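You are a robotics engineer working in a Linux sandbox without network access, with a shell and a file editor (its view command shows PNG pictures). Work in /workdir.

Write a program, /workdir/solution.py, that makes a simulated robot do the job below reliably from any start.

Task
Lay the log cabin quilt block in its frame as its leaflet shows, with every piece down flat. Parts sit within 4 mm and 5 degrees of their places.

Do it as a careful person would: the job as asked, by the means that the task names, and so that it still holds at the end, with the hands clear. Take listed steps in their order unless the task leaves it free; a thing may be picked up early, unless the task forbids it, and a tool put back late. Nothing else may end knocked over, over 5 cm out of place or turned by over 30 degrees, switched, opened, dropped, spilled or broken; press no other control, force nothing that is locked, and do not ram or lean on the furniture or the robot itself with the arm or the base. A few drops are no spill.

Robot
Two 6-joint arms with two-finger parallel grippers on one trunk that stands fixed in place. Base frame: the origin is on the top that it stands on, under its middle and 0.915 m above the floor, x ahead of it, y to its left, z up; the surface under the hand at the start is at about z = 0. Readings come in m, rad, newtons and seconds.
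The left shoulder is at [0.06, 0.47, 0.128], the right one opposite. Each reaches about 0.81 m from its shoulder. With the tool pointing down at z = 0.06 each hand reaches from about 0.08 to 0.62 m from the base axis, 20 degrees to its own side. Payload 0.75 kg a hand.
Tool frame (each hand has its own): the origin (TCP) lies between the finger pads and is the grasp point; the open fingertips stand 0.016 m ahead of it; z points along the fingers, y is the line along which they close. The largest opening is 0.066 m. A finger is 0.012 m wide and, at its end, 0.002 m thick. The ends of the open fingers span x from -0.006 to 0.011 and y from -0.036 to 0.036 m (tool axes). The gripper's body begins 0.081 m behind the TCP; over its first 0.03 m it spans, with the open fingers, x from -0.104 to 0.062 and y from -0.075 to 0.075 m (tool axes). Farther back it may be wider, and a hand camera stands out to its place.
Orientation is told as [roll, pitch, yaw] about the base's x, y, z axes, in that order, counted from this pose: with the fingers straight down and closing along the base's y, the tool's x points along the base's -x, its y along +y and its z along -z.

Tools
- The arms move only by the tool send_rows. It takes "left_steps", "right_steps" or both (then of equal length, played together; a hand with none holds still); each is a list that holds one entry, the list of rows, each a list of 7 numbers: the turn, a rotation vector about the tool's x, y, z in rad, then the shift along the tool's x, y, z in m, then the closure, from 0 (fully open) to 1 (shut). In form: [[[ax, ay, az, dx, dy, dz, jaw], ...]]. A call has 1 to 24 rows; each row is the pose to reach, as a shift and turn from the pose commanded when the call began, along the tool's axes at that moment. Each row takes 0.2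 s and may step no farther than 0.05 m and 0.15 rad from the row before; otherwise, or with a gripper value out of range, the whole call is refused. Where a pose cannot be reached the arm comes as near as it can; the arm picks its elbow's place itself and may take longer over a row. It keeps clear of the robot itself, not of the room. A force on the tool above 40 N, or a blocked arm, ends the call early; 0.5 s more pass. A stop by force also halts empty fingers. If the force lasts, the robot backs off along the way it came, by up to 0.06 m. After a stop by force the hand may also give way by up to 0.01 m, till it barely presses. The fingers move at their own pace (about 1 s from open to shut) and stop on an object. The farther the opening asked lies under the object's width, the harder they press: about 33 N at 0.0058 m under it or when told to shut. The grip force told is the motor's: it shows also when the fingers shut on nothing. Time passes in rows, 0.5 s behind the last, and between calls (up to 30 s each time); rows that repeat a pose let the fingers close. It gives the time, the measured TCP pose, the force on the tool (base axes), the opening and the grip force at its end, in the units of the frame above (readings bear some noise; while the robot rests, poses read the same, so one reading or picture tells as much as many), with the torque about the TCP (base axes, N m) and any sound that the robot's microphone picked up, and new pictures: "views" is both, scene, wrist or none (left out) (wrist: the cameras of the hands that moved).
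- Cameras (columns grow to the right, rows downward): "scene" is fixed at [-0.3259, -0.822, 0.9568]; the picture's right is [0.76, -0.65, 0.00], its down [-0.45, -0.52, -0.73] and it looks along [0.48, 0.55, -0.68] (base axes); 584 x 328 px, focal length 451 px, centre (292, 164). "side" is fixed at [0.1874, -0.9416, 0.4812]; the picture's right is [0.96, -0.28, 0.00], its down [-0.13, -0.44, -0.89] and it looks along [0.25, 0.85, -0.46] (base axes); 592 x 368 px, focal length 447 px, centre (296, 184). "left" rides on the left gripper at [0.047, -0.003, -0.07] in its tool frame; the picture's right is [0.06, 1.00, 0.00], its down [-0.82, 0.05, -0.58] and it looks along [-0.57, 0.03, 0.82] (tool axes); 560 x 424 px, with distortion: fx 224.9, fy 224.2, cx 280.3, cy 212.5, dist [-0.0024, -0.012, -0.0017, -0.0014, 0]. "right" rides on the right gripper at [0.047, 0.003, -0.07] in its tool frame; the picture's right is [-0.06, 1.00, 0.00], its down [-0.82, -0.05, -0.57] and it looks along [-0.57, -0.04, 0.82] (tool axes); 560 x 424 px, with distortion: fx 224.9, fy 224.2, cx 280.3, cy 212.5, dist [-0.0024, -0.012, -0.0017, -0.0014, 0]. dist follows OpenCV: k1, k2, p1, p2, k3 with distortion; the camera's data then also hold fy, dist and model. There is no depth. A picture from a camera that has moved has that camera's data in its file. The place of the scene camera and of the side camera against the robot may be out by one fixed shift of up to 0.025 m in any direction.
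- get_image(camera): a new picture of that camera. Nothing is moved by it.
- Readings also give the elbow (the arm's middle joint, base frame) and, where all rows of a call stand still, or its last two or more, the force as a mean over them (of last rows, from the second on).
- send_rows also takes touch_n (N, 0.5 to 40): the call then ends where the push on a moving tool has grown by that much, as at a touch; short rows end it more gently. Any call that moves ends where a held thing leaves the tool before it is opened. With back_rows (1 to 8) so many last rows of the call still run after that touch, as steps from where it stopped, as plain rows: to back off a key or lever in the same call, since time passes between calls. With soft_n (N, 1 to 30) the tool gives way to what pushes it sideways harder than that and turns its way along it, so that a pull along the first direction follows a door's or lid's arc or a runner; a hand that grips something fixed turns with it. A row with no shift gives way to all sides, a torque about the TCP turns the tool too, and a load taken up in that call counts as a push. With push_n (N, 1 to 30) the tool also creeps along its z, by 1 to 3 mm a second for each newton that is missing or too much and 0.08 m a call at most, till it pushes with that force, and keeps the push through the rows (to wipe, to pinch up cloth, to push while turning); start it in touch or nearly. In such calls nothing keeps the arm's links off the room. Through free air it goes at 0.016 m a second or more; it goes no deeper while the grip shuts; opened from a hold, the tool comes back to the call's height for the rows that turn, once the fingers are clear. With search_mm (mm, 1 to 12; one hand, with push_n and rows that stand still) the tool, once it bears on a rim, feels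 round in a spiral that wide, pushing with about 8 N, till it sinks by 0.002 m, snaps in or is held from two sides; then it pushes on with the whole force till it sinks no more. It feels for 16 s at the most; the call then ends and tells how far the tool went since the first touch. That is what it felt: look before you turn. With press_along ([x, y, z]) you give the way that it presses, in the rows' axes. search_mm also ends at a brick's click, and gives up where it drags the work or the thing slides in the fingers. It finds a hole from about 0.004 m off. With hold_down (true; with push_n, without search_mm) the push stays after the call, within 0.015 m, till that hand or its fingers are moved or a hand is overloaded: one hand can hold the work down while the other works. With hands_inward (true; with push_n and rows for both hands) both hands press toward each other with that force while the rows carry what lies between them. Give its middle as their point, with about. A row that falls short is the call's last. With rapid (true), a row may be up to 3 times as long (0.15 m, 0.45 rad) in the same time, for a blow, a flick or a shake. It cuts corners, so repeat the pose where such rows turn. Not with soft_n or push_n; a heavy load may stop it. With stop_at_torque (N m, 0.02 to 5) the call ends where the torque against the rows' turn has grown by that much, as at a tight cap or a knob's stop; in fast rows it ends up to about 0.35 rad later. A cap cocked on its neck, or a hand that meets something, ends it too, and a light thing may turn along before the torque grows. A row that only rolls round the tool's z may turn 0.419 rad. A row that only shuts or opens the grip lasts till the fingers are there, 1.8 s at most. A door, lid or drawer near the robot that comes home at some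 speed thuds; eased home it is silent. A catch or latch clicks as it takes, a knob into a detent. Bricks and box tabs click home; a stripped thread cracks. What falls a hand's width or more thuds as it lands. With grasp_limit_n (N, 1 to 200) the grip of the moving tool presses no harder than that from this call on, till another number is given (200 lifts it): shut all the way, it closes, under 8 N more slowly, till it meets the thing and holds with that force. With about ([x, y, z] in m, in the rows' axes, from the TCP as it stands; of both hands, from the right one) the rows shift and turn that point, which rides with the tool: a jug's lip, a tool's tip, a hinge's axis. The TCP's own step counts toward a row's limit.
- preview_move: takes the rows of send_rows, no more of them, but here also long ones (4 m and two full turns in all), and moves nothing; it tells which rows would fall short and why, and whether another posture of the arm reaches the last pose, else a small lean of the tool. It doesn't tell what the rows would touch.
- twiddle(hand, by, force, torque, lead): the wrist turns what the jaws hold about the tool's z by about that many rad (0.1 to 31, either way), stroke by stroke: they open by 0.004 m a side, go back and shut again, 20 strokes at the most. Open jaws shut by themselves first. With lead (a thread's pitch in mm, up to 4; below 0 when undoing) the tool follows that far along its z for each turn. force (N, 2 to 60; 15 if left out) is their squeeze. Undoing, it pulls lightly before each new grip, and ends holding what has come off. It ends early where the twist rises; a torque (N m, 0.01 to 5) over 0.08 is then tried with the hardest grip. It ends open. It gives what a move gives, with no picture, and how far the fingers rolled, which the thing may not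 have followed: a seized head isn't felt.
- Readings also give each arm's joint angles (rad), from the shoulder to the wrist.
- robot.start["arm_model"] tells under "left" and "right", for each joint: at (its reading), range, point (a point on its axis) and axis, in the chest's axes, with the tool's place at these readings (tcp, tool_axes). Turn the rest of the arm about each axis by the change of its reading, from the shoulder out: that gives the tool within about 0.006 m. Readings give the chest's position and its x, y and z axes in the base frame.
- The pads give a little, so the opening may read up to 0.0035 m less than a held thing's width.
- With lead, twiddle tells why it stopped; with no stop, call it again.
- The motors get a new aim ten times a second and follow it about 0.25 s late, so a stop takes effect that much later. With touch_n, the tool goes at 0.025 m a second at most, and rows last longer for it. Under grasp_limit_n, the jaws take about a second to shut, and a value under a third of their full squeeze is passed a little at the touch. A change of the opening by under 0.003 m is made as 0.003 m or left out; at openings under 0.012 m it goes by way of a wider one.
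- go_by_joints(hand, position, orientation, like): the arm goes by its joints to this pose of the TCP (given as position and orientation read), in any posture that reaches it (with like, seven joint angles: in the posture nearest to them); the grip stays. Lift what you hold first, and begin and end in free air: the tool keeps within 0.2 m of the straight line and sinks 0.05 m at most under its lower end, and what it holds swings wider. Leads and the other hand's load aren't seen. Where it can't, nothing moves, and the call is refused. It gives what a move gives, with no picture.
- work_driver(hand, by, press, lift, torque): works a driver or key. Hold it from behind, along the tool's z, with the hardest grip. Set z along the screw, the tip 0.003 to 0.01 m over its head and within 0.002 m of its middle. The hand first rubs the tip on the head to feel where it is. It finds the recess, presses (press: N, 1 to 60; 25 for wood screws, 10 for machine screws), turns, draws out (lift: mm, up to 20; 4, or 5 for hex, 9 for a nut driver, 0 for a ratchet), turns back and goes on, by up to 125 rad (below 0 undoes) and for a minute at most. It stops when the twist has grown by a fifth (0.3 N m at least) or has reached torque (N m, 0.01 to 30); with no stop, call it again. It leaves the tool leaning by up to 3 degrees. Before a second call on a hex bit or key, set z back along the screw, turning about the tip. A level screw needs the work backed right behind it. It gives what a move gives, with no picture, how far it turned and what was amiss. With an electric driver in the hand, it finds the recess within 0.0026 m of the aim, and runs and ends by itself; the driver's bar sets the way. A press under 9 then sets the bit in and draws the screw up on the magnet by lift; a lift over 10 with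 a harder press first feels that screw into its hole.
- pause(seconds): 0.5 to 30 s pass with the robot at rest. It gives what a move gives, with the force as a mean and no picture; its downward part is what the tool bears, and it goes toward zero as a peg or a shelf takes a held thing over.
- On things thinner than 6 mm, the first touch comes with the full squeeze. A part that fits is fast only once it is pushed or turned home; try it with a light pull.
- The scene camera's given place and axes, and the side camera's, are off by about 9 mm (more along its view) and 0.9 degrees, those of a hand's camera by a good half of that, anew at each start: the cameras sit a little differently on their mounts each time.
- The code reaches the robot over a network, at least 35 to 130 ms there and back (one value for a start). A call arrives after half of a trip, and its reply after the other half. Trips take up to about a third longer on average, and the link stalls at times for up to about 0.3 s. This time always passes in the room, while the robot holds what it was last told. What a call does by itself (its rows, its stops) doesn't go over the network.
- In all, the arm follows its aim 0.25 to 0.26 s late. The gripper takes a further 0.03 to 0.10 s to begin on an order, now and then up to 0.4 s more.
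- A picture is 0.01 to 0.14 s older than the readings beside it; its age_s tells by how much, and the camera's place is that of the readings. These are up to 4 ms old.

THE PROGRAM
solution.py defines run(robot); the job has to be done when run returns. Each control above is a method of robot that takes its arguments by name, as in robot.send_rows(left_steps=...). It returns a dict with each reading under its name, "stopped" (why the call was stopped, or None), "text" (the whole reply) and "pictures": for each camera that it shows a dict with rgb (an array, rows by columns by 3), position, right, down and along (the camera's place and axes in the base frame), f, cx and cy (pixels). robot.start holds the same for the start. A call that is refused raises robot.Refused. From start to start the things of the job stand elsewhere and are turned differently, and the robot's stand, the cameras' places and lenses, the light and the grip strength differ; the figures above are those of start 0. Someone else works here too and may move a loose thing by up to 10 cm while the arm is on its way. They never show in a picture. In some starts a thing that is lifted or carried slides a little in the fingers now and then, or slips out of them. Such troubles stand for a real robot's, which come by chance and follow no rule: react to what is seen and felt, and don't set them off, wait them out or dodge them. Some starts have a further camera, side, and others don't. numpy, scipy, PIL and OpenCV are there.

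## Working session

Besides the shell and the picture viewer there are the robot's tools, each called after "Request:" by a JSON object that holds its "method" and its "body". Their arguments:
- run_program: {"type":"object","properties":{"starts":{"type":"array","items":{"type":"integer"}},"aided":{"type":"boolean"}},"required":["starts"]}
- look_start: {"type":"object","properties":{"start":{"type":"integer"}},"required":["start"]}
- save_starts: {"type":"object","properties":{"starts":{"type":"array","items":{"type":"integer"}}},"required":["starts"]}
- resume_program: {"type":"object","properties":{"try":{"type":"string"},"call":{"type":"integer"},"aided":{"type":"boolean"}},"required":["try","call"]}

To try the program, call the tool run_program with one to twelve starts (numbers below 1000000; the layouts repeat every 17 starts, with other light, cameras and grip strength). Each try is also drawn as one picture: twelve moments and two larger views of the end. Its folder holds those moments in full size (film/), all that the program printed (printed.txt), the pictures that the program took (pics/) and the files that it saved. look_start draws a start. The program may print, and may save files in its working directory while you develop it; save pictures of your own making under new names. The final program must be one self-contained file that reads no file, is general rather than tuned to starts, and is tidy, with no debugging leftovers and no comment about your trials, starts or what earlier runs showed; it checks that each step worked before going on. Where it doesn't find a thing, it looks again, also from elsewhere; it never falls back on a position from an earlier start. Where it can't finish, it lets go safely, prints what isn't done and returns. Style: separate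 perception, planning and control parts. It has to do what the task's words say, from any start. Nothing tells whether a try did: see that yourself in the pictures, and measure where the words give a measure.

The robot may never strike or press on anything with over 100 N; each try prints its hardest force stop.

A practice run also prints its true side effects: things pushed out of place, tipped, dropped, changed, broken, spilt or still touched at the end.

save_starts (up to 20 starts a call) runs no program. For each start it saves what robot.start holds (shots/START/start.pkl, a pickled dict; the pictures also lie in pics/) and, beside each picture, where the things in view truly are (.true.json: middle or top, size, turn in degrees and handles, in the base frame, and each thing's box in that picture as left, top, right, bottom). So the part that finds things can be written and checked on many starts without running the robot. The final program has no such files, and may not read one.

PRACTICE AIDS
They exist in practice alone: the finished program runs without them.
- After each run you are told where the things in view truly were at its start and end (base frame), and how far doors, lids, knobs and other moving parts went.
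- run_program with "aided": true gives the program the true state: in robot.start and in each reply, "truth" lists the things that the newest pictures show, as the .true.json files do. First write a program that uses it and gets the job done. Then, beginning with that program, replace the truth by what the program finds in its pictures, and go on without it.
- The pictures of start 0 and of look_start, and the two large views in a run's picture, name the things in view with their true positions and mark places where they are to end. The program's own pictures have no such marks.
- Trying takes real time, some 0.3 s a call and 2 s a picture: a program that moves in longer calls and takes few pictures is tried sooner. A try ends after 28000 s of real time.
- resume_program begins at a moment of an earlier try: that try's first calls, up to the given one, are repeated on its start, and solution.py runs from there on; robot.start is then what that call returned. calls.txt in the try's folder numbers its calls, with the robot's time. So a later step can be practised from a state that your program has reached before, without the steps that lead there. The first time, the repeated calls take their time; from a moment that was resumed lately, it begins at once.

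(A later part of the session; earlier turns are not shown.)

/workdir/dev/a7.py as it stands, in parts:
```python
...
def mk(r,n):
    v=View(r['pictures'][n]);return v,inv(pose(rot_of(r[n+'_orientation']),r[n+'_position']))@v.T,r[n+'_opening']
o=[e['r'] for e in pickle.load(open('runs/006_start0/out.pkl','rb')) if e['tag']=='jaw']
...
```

View /workdir/v/p.png

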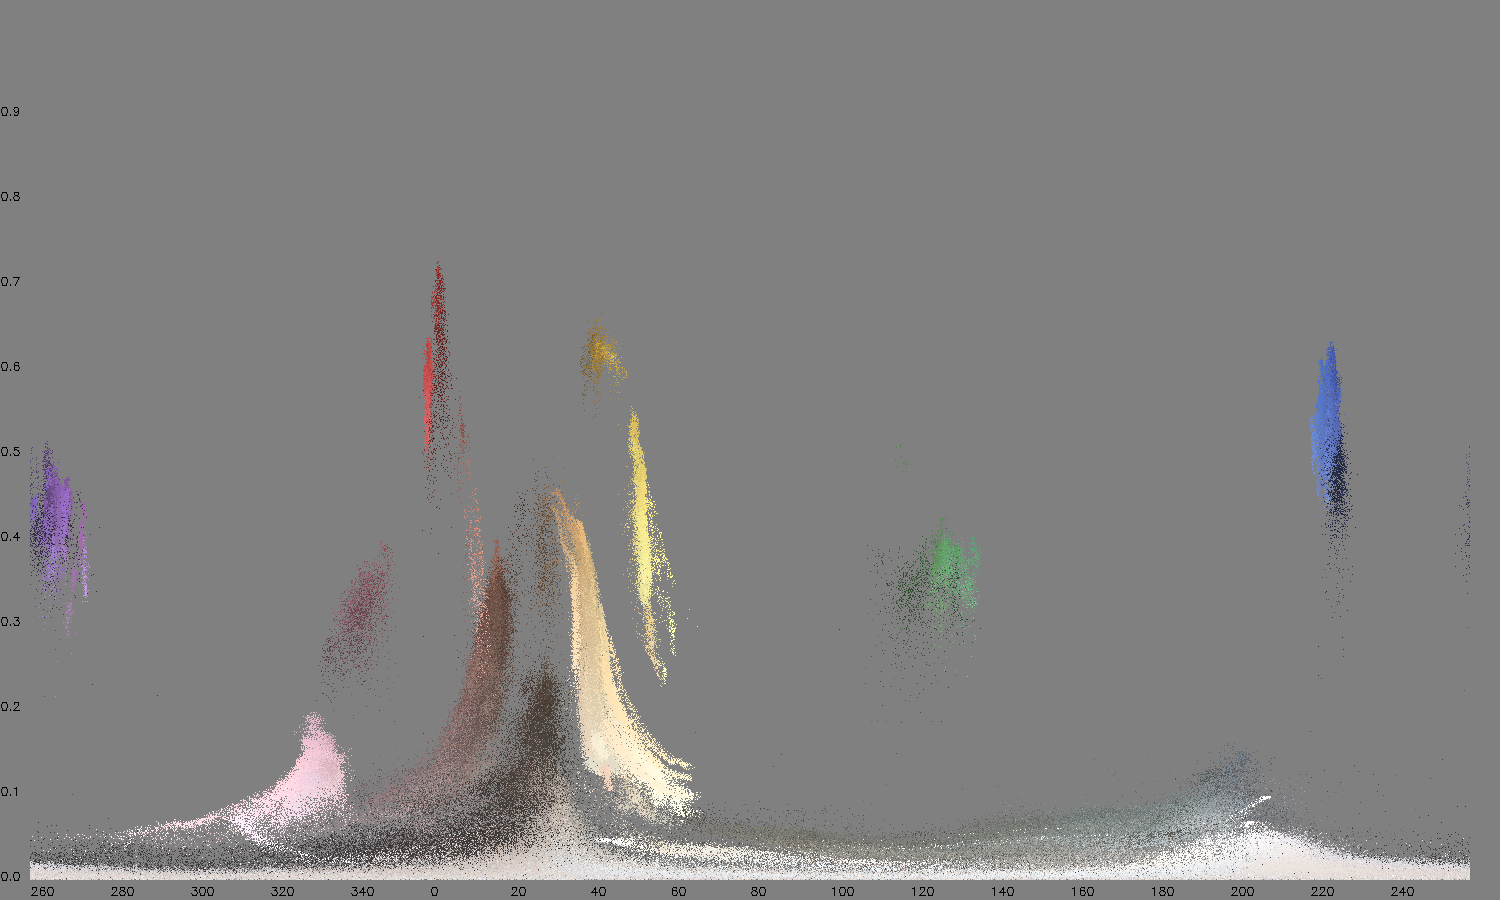

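```bash
cd /workdir; mkdir -p src; cat > src/1_base.py <<'EOF'
"""Lay the log cabin quilt block in its frame.

The file has five parts: geometry, the block as the leaflet shows it, perception, control and
planning.  Lengths are in metres, angles in radians, poses are 4 x 4 matrices in the base frame.
"""
from collections import namedtuple

import cv2
import numpy as np
from numpy.linalg import inv, norm
from scipy.ndimage import gaussian_filter1d
from scipy.spatial.transform import Rotation

MM = 1e-3
DEG = np.pi / 180


# ======================================================================================
# Geometry
# ======================================================================================

def pose(position=(0, 0, 0), rotation=None):
    result = np.eye(4)
    result[:3, 3] = position
    if rotation is not None:
        result[:3, :3] = rotation
    return result


def turn(vector):
    return Rotation.from_rotvec(vector).as_matrix()


def turn_of(rotation):
    return Rotation.from_matrix(rotation[:3, :3]).as_rotvec()


def shift(x=0.0, y=0.0, z=0.0):
    return pose((x, y, z))


def spin(x=0.0, y=0.0, z=0.0):
    return pose(rotation=turn((x, y, z)))


def twist(step):
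    return pose(step[:3], turn(step[3:]))


def level(position, yaw):
    return pose(position, turn((0, 0, yaw)))


def yaw_of(placement):
    return np.arctan2(placement[1, 0], placement[0, 0])


def tilt_of(placement):
    return np.arccos(np.clip(placement[2, 2], -1, 1))


def apply(placement, points):
    return np.asarray(points) @ placement[:3, :3].T + placement[:3, 3]


def difference(goal, now):
    """Shift and turn, in base axes, that lead from one pose to the other."""
    return np.r_[goal[:3, 3] - now[:3, 3], turn_of(goal[:3, :3] @ now[:3, :3].T)]


def displaced(placement, step):
    """The pose shifted, and turned about its own origin, in base axes."""
    return pose(placement[:3, 3] + step[:3], turn(step[3:]) @ placement[:3, :3])


def wrap(angle, period=2 * np.pi):
    return (angle + period / 2) % period - period / 2


def unit(vectors):
    return vectors / np.maximum(norm(vectors, axis=-1, keepdims=True), 1e-12)


def ramp(value, zero, one):
    return np.clip((value - zero) / (one - zero), 0, 1)


FINGERS_DOWN = pose(rotation=np.diag([-1.0, 1.0, -1.0]))


# ======================================================================================
# The block
# ======================================================================================

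CELL = 25 * MM              # the pattern's grid
SEAM = 0.5 * MM             # a piece is this much smaller than its cells
FLOOR = 16 * MM             # height of the frame's floor
RIM_TOP = 23 * MM
OPENING = 100.25 * MM       # half the width inside the rim
OUTSIDE = 118.25 * MM       # half the width of the frame
TRAY_FLOOR = 5 * MM

# The leaflet's view from above, in the order of its steps.  x and y are ranges of cells,
# x away from the robot and y to its left.
Entry = namedtuple('Entry', 'name colour x y height')
PATTERN = (
    Entry('long blue log', 'blue', (-4, 4), (3, 4), 15 * MM),
    Entry('short blue log', 'blue', (-4, -3), (-4, 3), 15 * MM),
    Entry('long pink log', 'pink', (-3, 4), (-4, -3), 15 * MM),
    Entry('short pink log', 'pink', (3, 4), (-3, 3), 15 * MM),
    Entry('long purple log', 'purple', (-3, 3), (2, 3), 23 * MM),
    Entry('short purple log', 'purple', (-3, -2), (-3, 2), 23 * MM),
    Entry('long yellow log', 'yellow', (-2, 3), (-3, -2), 23 * MM),
    Entry('short yellow log', 'yellow', (2, 3), (-2, 2), 23 * MM),
    Entry('long green log', 'green', (-2, 2), (1, 2), 31 * MM),
    Entry('short green log', 'green', (-2, -1), (-2, 1), 31 * MM),
    Entry('long cream log', 'cream', (-1, 2), (-2, -1), 31 * MM),
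    Entry('short cream log', 'cream', (1, 2), (-1, 1), 31 * MM),
    Entry('red hearth square', 'red', (-1, 1), (-1, 1), 39 * MM),
)

Box = namedtuple('Box', 'centre half material')


class Frame:
    """A wooden slab with four rim bars.  Its origin is on the table, under its middle."""

    name = 'frame'

    def __init__(self):
        self.pose = None
        self.boxes = [Box(np.array([0, 0, FLOOR / 2]), np.array([OUTSIDE, OUTSIDE, FLOOR / 2]), 'wood')]
        middle, width = (OUTSIDE + OPENING) / 2, (OUTSIDE - OPENING) / 2
        for quarter in range(4):
            rotation = turn((0, 0, quarter * np.pi / 2))
            self.boxes.append(Box(rotation @ (middle, width, (FLOOR + RIM_TOP) / 2),
                                  abs(rotation @ (width, middle, (RIM_TOP - FLOOR) / 2)), 'rim'))


class Piece:
    """A log or the hearth.  Its origin is its middle, x runs along it and z is up."""

    def __init__(self, entry):
        self.entry, self.name, self.colour = entry, entry.name, entry.colour
        cells = np.array([np.ptp(entry.x), np.ptp(entry.y)])
        self.size = np.array([cells.max() * CELL - SEAM, cells.min() * CELL - SEAM, entry.height])
        self.place = level((np.mean(entry.x) * CELL, np.mean(entry.y) * CELL, FLOOR + entry.height / 2),
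                           0.0 if cells[0] >= cells[1] else np.pi / 2)
        self.pose = None
        self.on_frame = False       # it rests on the frame and moves with it
        self.laid = False

    @property
    def boxes(self):
        return [Box(np.zeros(3), self.size / 2, self.colour)]
EOF
cat > src/2_perception.py <<'EOF'


# ======================================================================================
# Perception
# ======================================================================================

# Per material its shades, lit and shaded: hue and its tolerance in degrees, then the ranges of
# saturation and of brightness, where the table's white has brightness 1.
SHADES = {
    'blue': [(222, 12, 0.25, 1.0, 0.12, 2.0)],
    'purple': [(266, 14, 0.20, 1.0, 0.12, 2.0)],
    'green': [(125, 22, 0.18, 1.0, 0.12, 2.0)],
    'red': [(358, 7, 0.42, 1.0, 0.15, 2.0)],
    'yellow': [(53, 6, 0.24, 1.0, 0.70, 2.0), (43, 7, 0.50, 1.0, 0.30, 2.0)],
    'pink': [(322, 20, 0.06, 0.35, 0.85, 2.0), (338, 10, 0.20, 0.48, 0.30, 1.0)],
    'cream': [(52, 28, 0.025, 0.11, 1.00, 2.0), (38, 10, 0.10, 0.30, 0.50, 0.92)],
    'rim': [(0, 24, 0.06, 0.42, 0.15, 0.78)],
    'wood': [(40, 12, 0.12, 0.55, 0.65, 2.0)],
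}
MATERIALS = list(SHADES)

# The outline of the finger on the tool's +y side as its camera sees it, y counted from the pad:
# along the inner back edge to the tip, then up the outer front edge and out along its carriage.
FINGERTIP = 16 * MM
FINGER_OUTLINE = np.array([(-21.6, 4.7, -30), (-4.75, 0, 16), (4.75, 0, 16), (4.75, 3.1, 16),
                           (10.4, 15.1, -12), (13.0, 20.5, -24), (14.5, 70, -24)]) * MM

PROFILE_STEP = 0.5          # pixels between the samples across an edge


def table_white(rgb):
    """The colour of the table: the median of the bright pixels that have hardly any hue."""
    pixels = rgb.reshape(-1, 3).astype(np.float32)
    most, least = pixels.max(1), pixels.min(1)
    pale = (most - least < 0.14 * most) & (most < 253)
    pale &= least > 0.8 * np.percentile(least[pale], 90)
    return np.median(pixels[pale], axis=0)


def finger_outlines(opening):
    outline = FINGER_OUTLINE + (0, opening / 2, 0)
    return outline, outline * (1, -1, 1)


class Picture:
    """A picture freed of lens distortion, with the pose of the camera that took it."""

    def __init__(self, data, white, camera):
        self.camera, self.white = camera, white
        self.focal = np.array([data['f'], data.get('fy', data['f'])])
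        self.centre = np.array([data['cx'], data['cy']])
        lens = np.array([[self.focal[0], 0, self.centre[0]], [0, self.focal[1], self.centre[1]], [0, 0, 1]])
        self.extent = np.array(data['rgb'].shape[1::-1])
        maps = cv2.initUndistortRectifyMap(lens, np.asarray(data.get('dist', np.zeros(5)), float), None, lens,
                                           tuple(map(int, self.extent)), cv2.CV_32FC1)
        self.rgb = cv2.remap(data['rgb'].astype(np.float32), *maps, cv2.INTER_CUBIC,
                             borderMode=cv2.BORDER_REPLICATE)
        self.clear = np.zeros(self.rgb.shape[:2], np.float32)       # 1 where the room can be seen
        self.clear[3:-3, 3:-3] = 1
        self._hsv = cv2.cvtColor(np.maximum(cv2.GaussianBlur(self.rgb, (0, 0), 0.8), 1) / white,
                                 cv2.COLOR_RGB2HSV)
        self._likeness = {}

    def hide_fingers(self, mount, opening):
        for outline in finger_outlines(opening):
            corners = self.pixels(apply(inv(mount), outline))
            back = corners[1] + 1000 * unit(corners[0] - corners[1])
            out = corners[-2] + 1000 * unit(corners[-1] - corners[-2])
            polygon = np.int32(np.vstack([back, corners[1:-1], out]).round())
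            cv2.fillPoly(self.clear, [polygon], 0)
            cv2.polylines(self.clear, [polygon], True, 0, 9)

    def pixels(self, in_camera):
        return in_camera[..., :2] / np.maximum(in_camera[..., 2:], 1e-3) * self.focal + self.centre

    def project(self, points):
        return self.pixels(apply(inv(self.camera), points))

    def rays(self, pixels):
        flat = (pixels - self.centre) / self.focal
        return np.concatenate([flat, np.ones_like(flat[..., :1])], -1) @ self.camera[:3, :3].T

    def likeness(self, material):
        """Per pixel, from 0 to 1, how well its colour suits the material."""
        if material not in self._likeness:
            hue, saturation, value = cv2.split(self._hsv)
            self._likeness[material] = np.max([
                ramp(abs(wrap(hue - middle, 360)), 1.5 * tolerance, 0.8 * tolerance)
                * ramp(saturation, 0.7 * pale, 1.2 * pale) * ramp(saturation, 1.25 * strong, 0.9 * strong)
                * ramp(value, dark - 0.07, dark + 0.05) * ramp(value, bright + 0.08, bright - 0.04)
                for middle, tolerance, pale, strong, dark, bright in SHADES[material]], axis=0).astype(np.float32)
        return self._likeness[material]


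def sample(image, pixels):
    """Values of the image at an array of pixels; 0 outside it."""
    grid = np.clip(pixels, -9, 9999).astype(np.float32).reshape(len(pixels), -1, 2)
    if not grid.size:
        return np.zeros(pixels.shape[:-1] + image.shape[2:], np.float32)
    return cv2.remap(image, grid, None, cv2.INTER_LINEAR).reshape(pixels.shape[:-1] + image.shape[2:])


def face_label(body_index, material, axis, sign):
    return (body_index * len(MATERIALS) + MATERIALS.index(material)) * 6 + 2 * axis + (sign > 0)


def faces_seen(picture, bodies, pixels):
    """The label of the modelled face that each pixel shows, -1 for none."""
    rays = picture.rays(pixels).reshape(-1, 3)
    labels, nearest = np.full(len(rays), -1), np.full(len(rays), np.inf)
    for index, body in enumerate(bodies):
        origin = apply(inv(body.pose), picture.camera[:3, 3])
        slope = 1 / ((rays @ body.pose[:3, :3]).T + 1e-12)
        for box in body.boxes:
            middle, reach = (box.centre - origin)[:, None] * slope, box.half[:, None] * abs(slope)
            entries = middle - reach
            enter = entries.max(0)
            hit = np.flatnonzero((enter < (middle + reach).min(0)) & (enter > 0) & (enter < nearest))
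            axis = entries[:, hit].argmax(0)
            labels[hit] = face_label(index, box.material, axis, -slope[axis, hit])
            nearest[hit] = enter[hit]
    return labels.reshape(pixels.shape[:-1])


def box_edges(box):
    """Per edge its middle, its half as a vector, and its two faces as (axis, sign), the top first."""
    for along, first, second in ((0, 2, 1), (1, 2, 0), (2, 0, 1)):
        for one in (1, -1):
            for other in (1, -1):
                middle = np.zeros(3)
                middle[[first, second]] = one * box.half[first], other * box.half[second]
                yield box.centre + middle, np.eye(3)[along] * box.half[along], ((first, one), (second, other))


class Edges:
    """Points on the model edges that the picture should show, and the search across them."""

    SPACING = 3 * MM

    def __init__(self, picture, bodies, measured):
        self.picture, self.bodies = picture, bodies
        rows = []
        for index, body in enumerate(bodies):
            if body in measured:
                rows += self._facing_edges(index, body, len(rows))
        table = np.vstack(rows) if rows else np.zeros((0, 15))
        in_camera = apply(inv(picture.camera), table[:, :3])
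        table = table[(in_camera[:, 2] > 0.02) & (sample(picture.clear, picture.pixels(in_camera)) > 0.99)]
        pixel = picture.project(table[:, :3])
        along = picture.project(table[:, :3] + table[:, 3:6]) - pixel
        normal = unit(along[:, ::-1] * (1, -1))
        inward = picture.project(table[:, :3] + table[:, 6:9]) - pixel
        normal *= np.where((normal * inward).sum(1) > 0, -1, 1)[:, None]
        around = faces_seen(picture, bodies, pixel[:, None] + normal[:, None] * np.c_[[-3, -0.6, 0.6, 3]])
        seen = (around[:, 1] == table[:, 9]) & (around[:, 2] != table[:, 9])
        table, around = table[seen], around[seen]
        self.point, self.pixel, self.normal = table[:, :3], pixel[seen], normal[seen]
        self.owner, self.edge, self.of_top, self.of_end, self.crease = table[:, 10:15].astype(int).T
        self.length = np.minimum(norm(along[seen], axis=1), 8)
        self.edge_length = np.bincount(self.edge, self.length)[self.edge]
        self.alone = (around[:, 0] == around[:, 1]) & (around[:, 2] == around[:, 3])
        self.inside, self.outside = (np.where(side < 0, -1, side // 6 % len(MATERIALS))
                                     for side in (around[:, 1], around[:, 3]))

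    def _facing_edges(self, index, body, number):
        eye, rotation, rows = apply(inv(body.pose), self.picture.camera[:3, 3]), body.pose[:3, :3], []
        for box in body.boxes:
            for middle, half, faces in box_edges(box):
                facing = [face for face in faces if (eye - middle)[face[0]] * face[1] > 0]
                if not facing or norm(half) < 4 * MM:
                    continue
                face = facing[0]
                other = faces[1] if face == faces[0] else faces[0]
                count = max(3, int(2 * norm(half) / self.SPACING))
                points = middle + np.outer((np.arange(count) + 1) * 2 / (count + 1) - 1, half)
                facts = np.r_[rotation @ half * 2 / (count + 1), -other[1] * MM * rotation[:, other[0]],
                              face_label(index, box.material, *face), index, number + len(rows),
                              faces[0] == (2, 1), half[0] == 0, len(facing) == 2]
                rows.append(np.c_[apply(body.pose, points), np.tile(facts, (count, 1))])
        return rows

    def _across(self, image, reach):
        steps = np.arange(-reach, reach + 0.01, PROFILE_STEP)
        line = self.pixel[:, None] + self.normal[:, None] * steps[:, None]
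        along = self.normal[:, None, ::-1] * (1, -1)
        return np.mean([sample(image, line + along * offset) for offset in (-1.5, 0, 1.5)], axis=0)

    def _slopes(self, reach):
        """The change of colour over two pixels at each step across the edges."""
        colours = self._across(self.picture.rgb, reach + 1)
        clear = self._across(self.picture.clear, reach + 1) > 0.99
        return (colours[:, 4:] - colours[:, :-4]) * (clear[:, 4:] & clear[:, :-4])[..., None]

    def evidence(self, reach):
        """How well each step across each edge suits that edge, by contrast and by colour."""
        slopes = self._slopes(reach)
        strength = norm(slopes, axis=2)
        score = 0.5 * strength / (strength + 20)
        darkening = -slopes.mean(2)
        score += 0.4 * (self.crease & self.of_top)[:, None] * darkening / (abs(darkening) + 15)
        boundary = self.inside != self.outside
        for material in np.unique(np.r_[self.inside, self.outside]):
            if material >= 0:
                likeness = self._across(self.picture.likeness(MATERIALS[material]), reach + 2)
                fall = likeness[:, :-8] - likeness[:, 8:]
                sense = 0.6 * (self.inside == material) - 0.3 * (self.outside == material)
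                score += (boundary * sense)[:, None] * fall
        clear = self._across(self.picture.clear, reach) > 0.99
        return np.where(clear, score, 0.15)

    def offsets(self, reach):
        """Where, in pixels, the picture's edge lies across each point, and how strong it is."""
        strength = norm(self._slopes(reach + 1), axis=2)
        steps = np.arange(-reach, reach + 0.01, PROFILE_STEP)
        inner = strength[:, 2:-2]
        peaks = (inner >= strength[:, 1:-3]) & (inner >= strength[:, 3:-1])
        best = (peaks * inner / (1 + (steps / reach) ** 2)).argmax(1)
        rows = np.arange(len(best))
        before, peak, after = (strength[rows, best + 2 + step] for step in (-2, 0, 2))
        fraction = np.clip((after - before) / (2 * np.maximum(2 * peak - before - after, 1e-3)), -0.5, 0.5)
        return steps[best] + fraction, peak * peaks[rows, best]

    def jacobian(self, body, pivot):
        """Pixels across each edge per shift and turn: of a body in its own axes, or, for None,
        of the camera in base axes about the pivot."""
        camera = self.picture.camera
        seen = apply(inv(camera), self.point)
        scaled = self.normal * self.picture.focal / seen[:, 2:]
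        push = np.c_[scaled, -(scaled * seen[:, :2]).sum(1) / seen[:, 2]] @ camera[:3, :3].T
        if body is None:
            return -np.c_[push, np.cross(self.point - pivot, push)]
        rotation, mine = body.pose[:3, :3], self.owner == self.bodies.index(body)
        return np.c_[push @ rotation, np.cross(self.point - body.pose[:3, 3], push) @ rotation] * mine[:, None]


def best_step(evidence, weights, jacobian, offset):
    """The step, in spreads, that brings the most evidence onto the edges: a cross-entropy search.
    offset is how many spreads the pose already lies from the expected one."""
    random = np.random.default_rng(0)
    middle = evidence.shape[1] // 2
    rows = np.arange(len(evidence)) * evidence.shape[1]
    mean, covariance = np.zeros(len(offset)), np.eye(len(offset)) * 1.5
    best = mean
    for blur in (5, 4, 3, 2, 1.5, 1):
        smooth = gaussian_filter1d(evidence, blur, axis=1)
        smooth[:, [0, -1]] = 0
        steps = random.multivariate_normal(mean, covariance + 1e-6 * np.eye(len(mean)), 1200)
        steps[0], steps[1] = 0, best
        columns = np.clip(steps @ jacobian.T / PROFILE_STEP + middle + 0.5, 0, 2 * middle).astype(int)
        merit = 80 * smooth.ravel()[columns + rows] @ weights / weights.sum() - 0.5 * ((steps + offset) ** 2).sum(1)
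        elite = steps[np.argsort(-merit)[:50]]
        best, mean, covariance = elite[0], elite.mean(0), 1.5 * np.atleast_2d(np.cov(elite.T))
    return best


Support = namedtuple('Support', 'length edges ends colour')


class Fit:
    """Moves the camera and bodies, each within its spread, until the model's edges lie on the
    picture's.  A spread gives six standard deviations; the key None stands for the camera."""

    FAINTEST_EDGE = 9

    def __init__(self, picture, bodies, spreads, pivot=None):
        self.picture, self.bodies, self.spreads = picture, list(bodies), spreads
        self.pivot = picture.camera[:3, 3] if pivot is None else pivot
        self.measured = [body for body in spreads if body is not None]
        self.first = {key: (picture.camera if key is None else key.pose).copy() for key in spreads}
        self.moved = {key: np.zeros(6) for key in spreads}
        self.error = {key: spread.copy() for key, spread in spreads.items()}

    def _move(self, key, step):
        self.moved[key] += step
        motion = twist(self.moved[key] * self.spreads[key])
        if key is None:
            self.picture.camera = pose(self.pivot) @ motion @ pose(-self.pivot) @ self.first[key]
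        else:
            key.pose = self.first[key] @ motion

    def search(self, key, reach=20):
        """Coarse alignment of the camera or of one body, within reach pixels."""
        edges = Edges(self.picture, self.bodies, self.measured if key is None else [key])
        free = self.spreads[key] > 0
        if len(edges.point) >= 8 and free.any():
            some = slice(None, None, 1 + len(edges.point) // 400)
            jacobian = (edges.jacobian(key, self.pivot) * self.spreads[key])[some, free]
            weights = edges.length / np.sqrt(edges.edge_length + 10)
            step = np.zeros(6)
            step[free] = best_step(edges.evidence(reach)[some], weights[some], jacobian, self.moved[key][free])
            self._move(key, step)
        return self

    def refine(self):
        """Fine alignment of all together, by robust least squares."""
        keys = list(self.spreads)
        for reach in (3, 2, 1.5):
            edges = Edges(self.picture, self.bodies, self.measured)
            if not len(edges.point):
                break
            offsets, strength = edges.offsets(reach)
            trust = edges.length / 5 / (0.4 ** 2 + edges.edge_length / 5 * 0.15 ** 2)
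            trust *= ramp(strength, self.FAINTEST_EDGE - 3, 25) * np.where(edges.alone, 1, 0.1)
            jacobian = np.hstack([edges.jacobian(key, self.pivot) * self.spreads[key] for key in keys])
            moved = np.concatenate([self.moved[key] for key in keys])
            step = np.zeros(len(moved))
            for scale in np.array([1, 0.6, 0.4, 0.3]) * reach:
                weights = trust / (1 + ((offsets - jacobian @ step) / scale) ** 2) ** 2
                information = jacobian.T @ (jacobian * weights[:, None]) + np.eye(len(moved))
                step = np.linalg.solve(information, jacobian.T @ (weights * offsets) - moved)
            errors = np.sqrt(np.diag(inv(information)))
            for index, key in enumerate(keys):
                self._move(key, step[6 * index:6 * index + 6])
                self.error[key] = errors[6 * index:6 * index + 6] * self.spreads[key]
        return self

    def support(self, *bodies):
        """How far the picture bears the bodies out: the length of their edges in view, the share
        of it that is found, that share at the worst end, and the share of the right colour."""
        edges = Edges(self.picture, self.bodies, bodies)
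        if len(edges.point) < 8:
            return Support(0, 0, 0, 0)
        offsets, strength = edges.offsets(2)
        found = (abs(offsets) < np.where(edges.alone, 1.0, 2.0)) & (strength > self.FAINTEST_EDGE)
        ends = [found[edges.edge == edge].mean() for edge in np.unique(edges.edge[(edges.of_top & edges.of_end) > 0])
                if (edges.edge == edge).sum() >= 4]
        colour = np.zeros(len(found))
        for material in np.unique(edges.inside):
            mine = edges.inside == material
            inward = edges.pixel[mine, None] - edges.normal[mine, None] * np.c_[[2.5, 4, 5.5]]
            colour[mine] = sample(self.picture.likeness(MATERIALS[material]), inward).max(1)
        return Support(edges.length.sum(), np.average(found, weights=edges.length), min(ends, default=np.nan),
                       np.average(colour, weights=edges.length))


def spread(across, up, tilt, yaw, along=None):
    """Six standard deviations from millimetres and degrees."""
    return np.array([(across if along is None else along) * MM, across * MM, up * MM,
                     tilt * DEG, tilt * DEG, yaw * DEG])


def calibrate_mount(pictures, nominal):
    """The camera's true pose in the tool frame, from the outline of the fingers in pictures that
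    are given as (picture, opening).  Returns it with the share of the outline that was found."""
    limits = spread(5, 5, 0.5, 0.5)
    views = []
    for picture, opening in pictures:
        points, tangents = [], []
        for outline, sense in zip(finger_outlines(opening), (1, -1)):
            for corner, count in ((0, 24), (1, 6), (3, 24)):
                side = outline[corner + 1] - outline[corner]
                points.append(outline[corner] + np.outer((np.arange(count) + 1) / (count + 1), side))
                tangents.append(np.tile(unit(side) * sense * MM, (count, 1)))
        views.append((picture, picture.rgb.max(2), np.vstack(points), np.vstack(tangents)))

    def outline_in(picture, points, tangents, steps):
        mounts = nominal[:3, :3] @ Rotation.from_rotvec(steps[:, 3:] * limits[3:]).as_matrix()
        eyes = nominal[:3, 3] + steps[:, :3] * limits[:3]
        pixel, ahead = (picture.pixels((place - eyes[:, None]) @ mounts) for place in (points, points + tangents))
        return pixel, unit((ahead - pixel)[..., ::-1] * (1, -1))

    def contrast(steps, blur):
        shares = []
        for picture, brightness, points, tangents in views:
            smooth = cv2.GaussianBlur(brightness, (0, 0), blur)
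            pixel, normal = outline_in(picture, points, tangents, steps)
            inside, outside = (sample(smooth, pixel + normal * sense * max(blur, 0.8)) for sense in (-1, 1))
            shares.append((outside - inside) / (abs(outside - inside) + 60))
        return np.hstack(shares)

    random = np.random.default_rng(0)
    mean, covariance = np.zeros(6), np.eye(6) * 1.5
    for blur in (8, 6, 4, 3, 2, 1.5, 1, 0.7, 0.5, 0.5, 0.5, 0.5):
        steps = random.multivariate_normal(mean, covariance, 1000)
        elite = steps[np.argsort(0.5 * (steps ** 2).sum(1) - 300 * contrast(steps, blur).mean(1))[:60]]
        mean, covariance = elite.mean(0), 2 * np.cov(elite.T)
    mount = pose(nominal[:3, 3] + mean[:3] * limits[:3], nominal[:3, :3] @ turn(mean[3:] * limits[3:]))
    return mount, (contrast(mean[None], 0.5) > 0.2).mean()
EOF
cat > dev/lib.py <<'EOF'
import sys,pickle,glob,json,time
for _f in sorted(glob.glob('/workdir/src/[0-9]_*.py')): exec(compile(open(_f).read(),_f,'exec'))
np.set_printoptions(suppress=True,linewidth=200,precision=3)
def read_tool(r,n): return pose(r[n+'_position'],Rotation.from_euler('xyz',r[n+'_orientation']).as_matrix())@FINGERS_DOWN
def read_cam(p): return pose(p['position'],Rotation.from_matrix(np.c_[p['right'],p['down'],p['along']]).as_matrix())
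def draw(pic,bodies,measured=None,z=2,text=''):
    im=np.clip(pic.rgb[...,::-1]*(.6+.4*pic.clear[...,None]),0,255).astype(np.uint8)
    im=cv2.resize(im,None,fx=z,fy=z,interpolation=cv2.INTER_CUBIC)
    e=Edges(pic,bodies,measured or bodies)
    if len(e.point):
        o,s=e.offsets(2)
        for p,a,b,al in zip(e.pixel,o,s,e.alone):
            c=((0,255,0) if al else (255,255,0)) if abs(a)<(1 if al else 2) and b>9 else (0,0,255)
            cv2.circle(im,tuple(np.int32((p+.5)*z*16-8).tolist()),int(z*10),c,-1,cv2.LINE_AA,4)
    im=np.ascontiguousarray(im[::-1,::-1]);cv2.putText(im,text,(5,18),0,.5,(0,255,255),1,cv2.LINE_AA)
    return im
def sheet(ims,path,cols=3):
    ims=list(ims)
    while len(ims)%cols: ims.append(ims[0]*0)
    cv2.imwrite(path,np.vstack([np.hstack(ims[i:i+cols]) for i in range(0,len(ims),cols)]))
EOF
cat > dev/t1.py <<'EOF'
exec(open('/workdir/dev/lib.py').read())
ims=[]
for i in range(17):
    r=pickle.load(open(f'shots/{i}/start.pkl','rb'))
    T={}
    for f in glob.glob(f'shots/{i}/pics/*.true.json'):
        for t in json.load(open(f))['things']: T[t['name']]=t
    for n in('left','right'):
        t0=time.time();p=r['pictures'][n];tool=read_tool(r,n);nom=inv(tool)@read_cam(p)
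        pic=Picture(p,table_white(p['rgb']),read_cam(p));X,q=calibrate_mount([(pic,r[n+'_opening'])],nom);t1=time.time()
        pic.camera=tool@X;pic.hide_fingers(X,r[n+'_opening'])
        F=Frame();t=T['quilt block frame'];F.pose=level(t['centre'][:2]+[0],t['yaw']*DEG);P=[Piece(e) for e in PATTERN]
        for b in P: b.pose=level(T[b.name]['centre'][:2]+[TRAY_FLOOR+b.size[2]/2],T[b.name]['yaw']*DEG)
        sp={None:spread(5,5,2.5,1.5),F:spread(.5,0,0,.4)};sp.update({b:spread(.5,0,0,.4) for b in P})
        f=Fit(pic,[F]+P,sp,tool[:3,3]).search(None,30).search(None,10).refine()
        print(i,n[0],(X-nom)[:3,3]*1e3,round(q,2),(f.moved[None]*sp[None]/spread(1,1,1,1)).round(1),np.round(f.support(F,*P),2),round(t1-t0,2),round(time.time()-t1,2))
        ims.append(draw(pic,[F]+P,z=1,text=f'{i}'))
sheet(ims[:12],'v/r.png',4)
EOF
python3 dev/t1.py
```

```text
0 l [-5.971 -3.349  0.725] 0.96 [-2.7  0.1 -1.4  0.2  0.9 -1.5] [3275.14    0.92    0.88    0.96] 0.22 0.35
0 r [-0.691  7.603  2.808] 0.91 [ 0.4  2.7  0.7 -0.4 -1.9 -1.7] [3857.67    0.94    0.62    0.97] 0.19 0.45
1 l [-10.059   1.372   1.885] 0.95 [ 1.2  1.2  0.2  0.5  1.2 -2.6] [2530.32    0.94    0.5     0.93] 0.19 0.22
1 r [-4.537 -0.296  1.246] 0.97 [-3.4 -0.1  1.5  0.8  0.8  2.9] [3752.41    0.93    0.4     0.95] 0.19 0.42
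2 l [-0.984  1.993 -7.138] 1.0 [-3.   2.4  3.8 -1.4  2.2  1.7] [3391.14    0.92    0.02    0.97] 0.19 0.3
2 r [-11.037  -3.933   5.743] 0.91 [-5.   0.6  1.7  1.4  0.2 -0. ] [2503.1     0.94    0.      0.98] 0.19 0.27
3 l [ 3.475  3.293 -7.082] 0.98 [-2.4  2.8  0.1 -0.4  1.9 -3.2] [3450.01    0.96    0.88    0.97] 0.18 0.34
3 r [-3.318  2.746  5.963] 0.99 [-6.5  9.3  0.1  2.8 -0.7  2. ] [4335.23    0.94    0.      0.91] 0.19 0.52
4 l [ 0.767 -2.729  1.228] 1.0 [-2.2  5.   4.4 -1.5  3.6  2. ] [3619.21    0.91    0.26    0.92] 0.19 0.32
4 r [-3.09  -2.978  1.325] 0.95 [-2.8 -1.6  1.5  0.6  2.2  1.4] [2972.01    0.95    0.75    0.97] 0.21 0.31
5 l [ 1.111 -6.622 -8.124] 0.99 [0.4 9.8 1.5 0.6 4.1 0.8] [3576.77    0.92    0.      0.91] 0.19 0.34
5 r [ 0.966 -3.74  -6.549] 0.95 [-3.6  0.4  0.5  0.7  2.2  0.2] [3446.46    0.95    0.98    0.94] 0.19 0.33
6 l [ 2.293 -0.977 -5.563] 0.96 [-1.1  5.8  0.3  0.7  1.4 -1.3] [3551.06    0.92    0.75    0.92] 0.19 0.33
6 r [ 1.582  4.256 -1.959] 0.96 [ 2.1  0.3  0.6 -3.3 -2.5  2.9] [3614.36    0.95    0.75    0.92] 0.19 0.41
7 l [-4.871  1.177  2.751] 1.0 [-4.7 -6.   0.6 -1.8 -1.  -1. ] [2637.6     0.94    0.      0.98] 0.19 0.24
7 r [-4.718  1.494 -8.426] 0.94 [-2.3 -2.3  0.4 -1.1  1.1 -3. ] [3052.58    0.97    0.75    0.99] 0.2 0.41
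8 l [-0.507  0.787  9.051] 0.97 [-1.7  0.9 -0.5 -0.2  1.1 -1.2] [3115.92    0.96    0.      0.95] 0.19 0.24
8 r [ 5.041  3.529 -8.926] 0.99 [ 0.2 -1.1 -0.1 -3.2 -0.8  3.4] [2631.64    0.95    0.62    0.95] 0.2 0.33
9 l [ 4.623 -1.497 -8.979] 1.0 [-2.3  6.9  2.9  0.1  3.   0.2] [3590.38    0.94    0.95    0.96] 0.21 0.34
9 r [ 2.031  0.852 -1.922] 0.97 [-1.3 -5.4  0.4 -4.3 -0.2  3.3] [2625.24    0.91    0.75    0.95] 0.2 0.34
10 l [-7.676  1.798  3.46 ] 1.0 [-3.6  0.6  1.3 -0.5  1.4  2.9] [2606.54    0.94    0.75    0.96] 0.23 0.24
10 r [ 1.08   4.117 -0.014] 0.95 [-5.3  4.2  0.3  2.2 -0.5  0.7] [3233.      0.94    0.75    0.93] 0.19 0.36
11 l [-2.424 -1.425  1.451] 0.99 [-3.3  1.   1.9  1.6 -3.3  3.5] [2266.62    0.98    0.88    0.99] 0.21 0.23
11 r [-6.742 -0.847 -6.102] 0.95 [-0.9 -0.2  1.1  0.2  1.9  0. ] [3124.61    0.95    0.75    0.96] 0.19 0.34
12 l [-1.606  0.724 -1.722] 0.94 [-2.5  9.7  2.3  3.  -0.9  3.6] [2858.08    0.97    0.5     0.99] 0.2 0.24
12 r [-0.848  2.016 -1.838] 0.98 [-2.   2.9  1.4  0.1 -1.7  1.3] [3390.5     0.9     0.33    0.96] 0.2 0.42
13 l [-6.147 -2.649  2.82 ] 1.0 [-3.2  5.7  2.6 -0.5  2.4 -2.2] [3024.92    0.89    0.79    0.95] 0.2 0.25
13 r [-2.045 -3.112  3.287] 0.97 [-0.9 -1.   1.6 -0.7  0.4 -1.1] [3032.75    0.95    0.75    0.94] 0.19 0.28
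14 l [-6.728 -4.115 10.523] 0.97 [-2.1  2.3  2.4 -1.1  2.  -0.1] [2582.76    0.93    1.      0.95] 0.19 0.23
14 r [ 4.643 -2.345  1.803] 0.97 [-2.   8.6 -1.6 -0.1 -4.4  0.5] [3592.62    0.94    0.75    0.98] 0.19 0.47
15 l [-3.884 -2.931  7.104] 0.98 [-6.9 -7.7 -0.2 -0.4 -2.9 -2.8] [2551.26    0.94    0.38    0.87] 0.19 0.25
15 r [ 0.073  0.894 -0.14 ] 0.97 [-2.3 -3.9  1.3  0.8  4.4 -3.3] [3102.31    0.9     0.75    0.95] 0.2 0.37
16 l [-7.849  4.349  2.064] 0.99 [-4.  -4.5 -1.2  1.4 -2.6 -2.9] [2185.01    0.97    0.75    0.97] 0.19 0.23
16 r [-5.544 -0.295  0.668] 0.99 [-4.3  0.2  0.8  0.3  0.6  0.9] [1292.22    0.97    0.88    1.  ] 0.2 0.16
```

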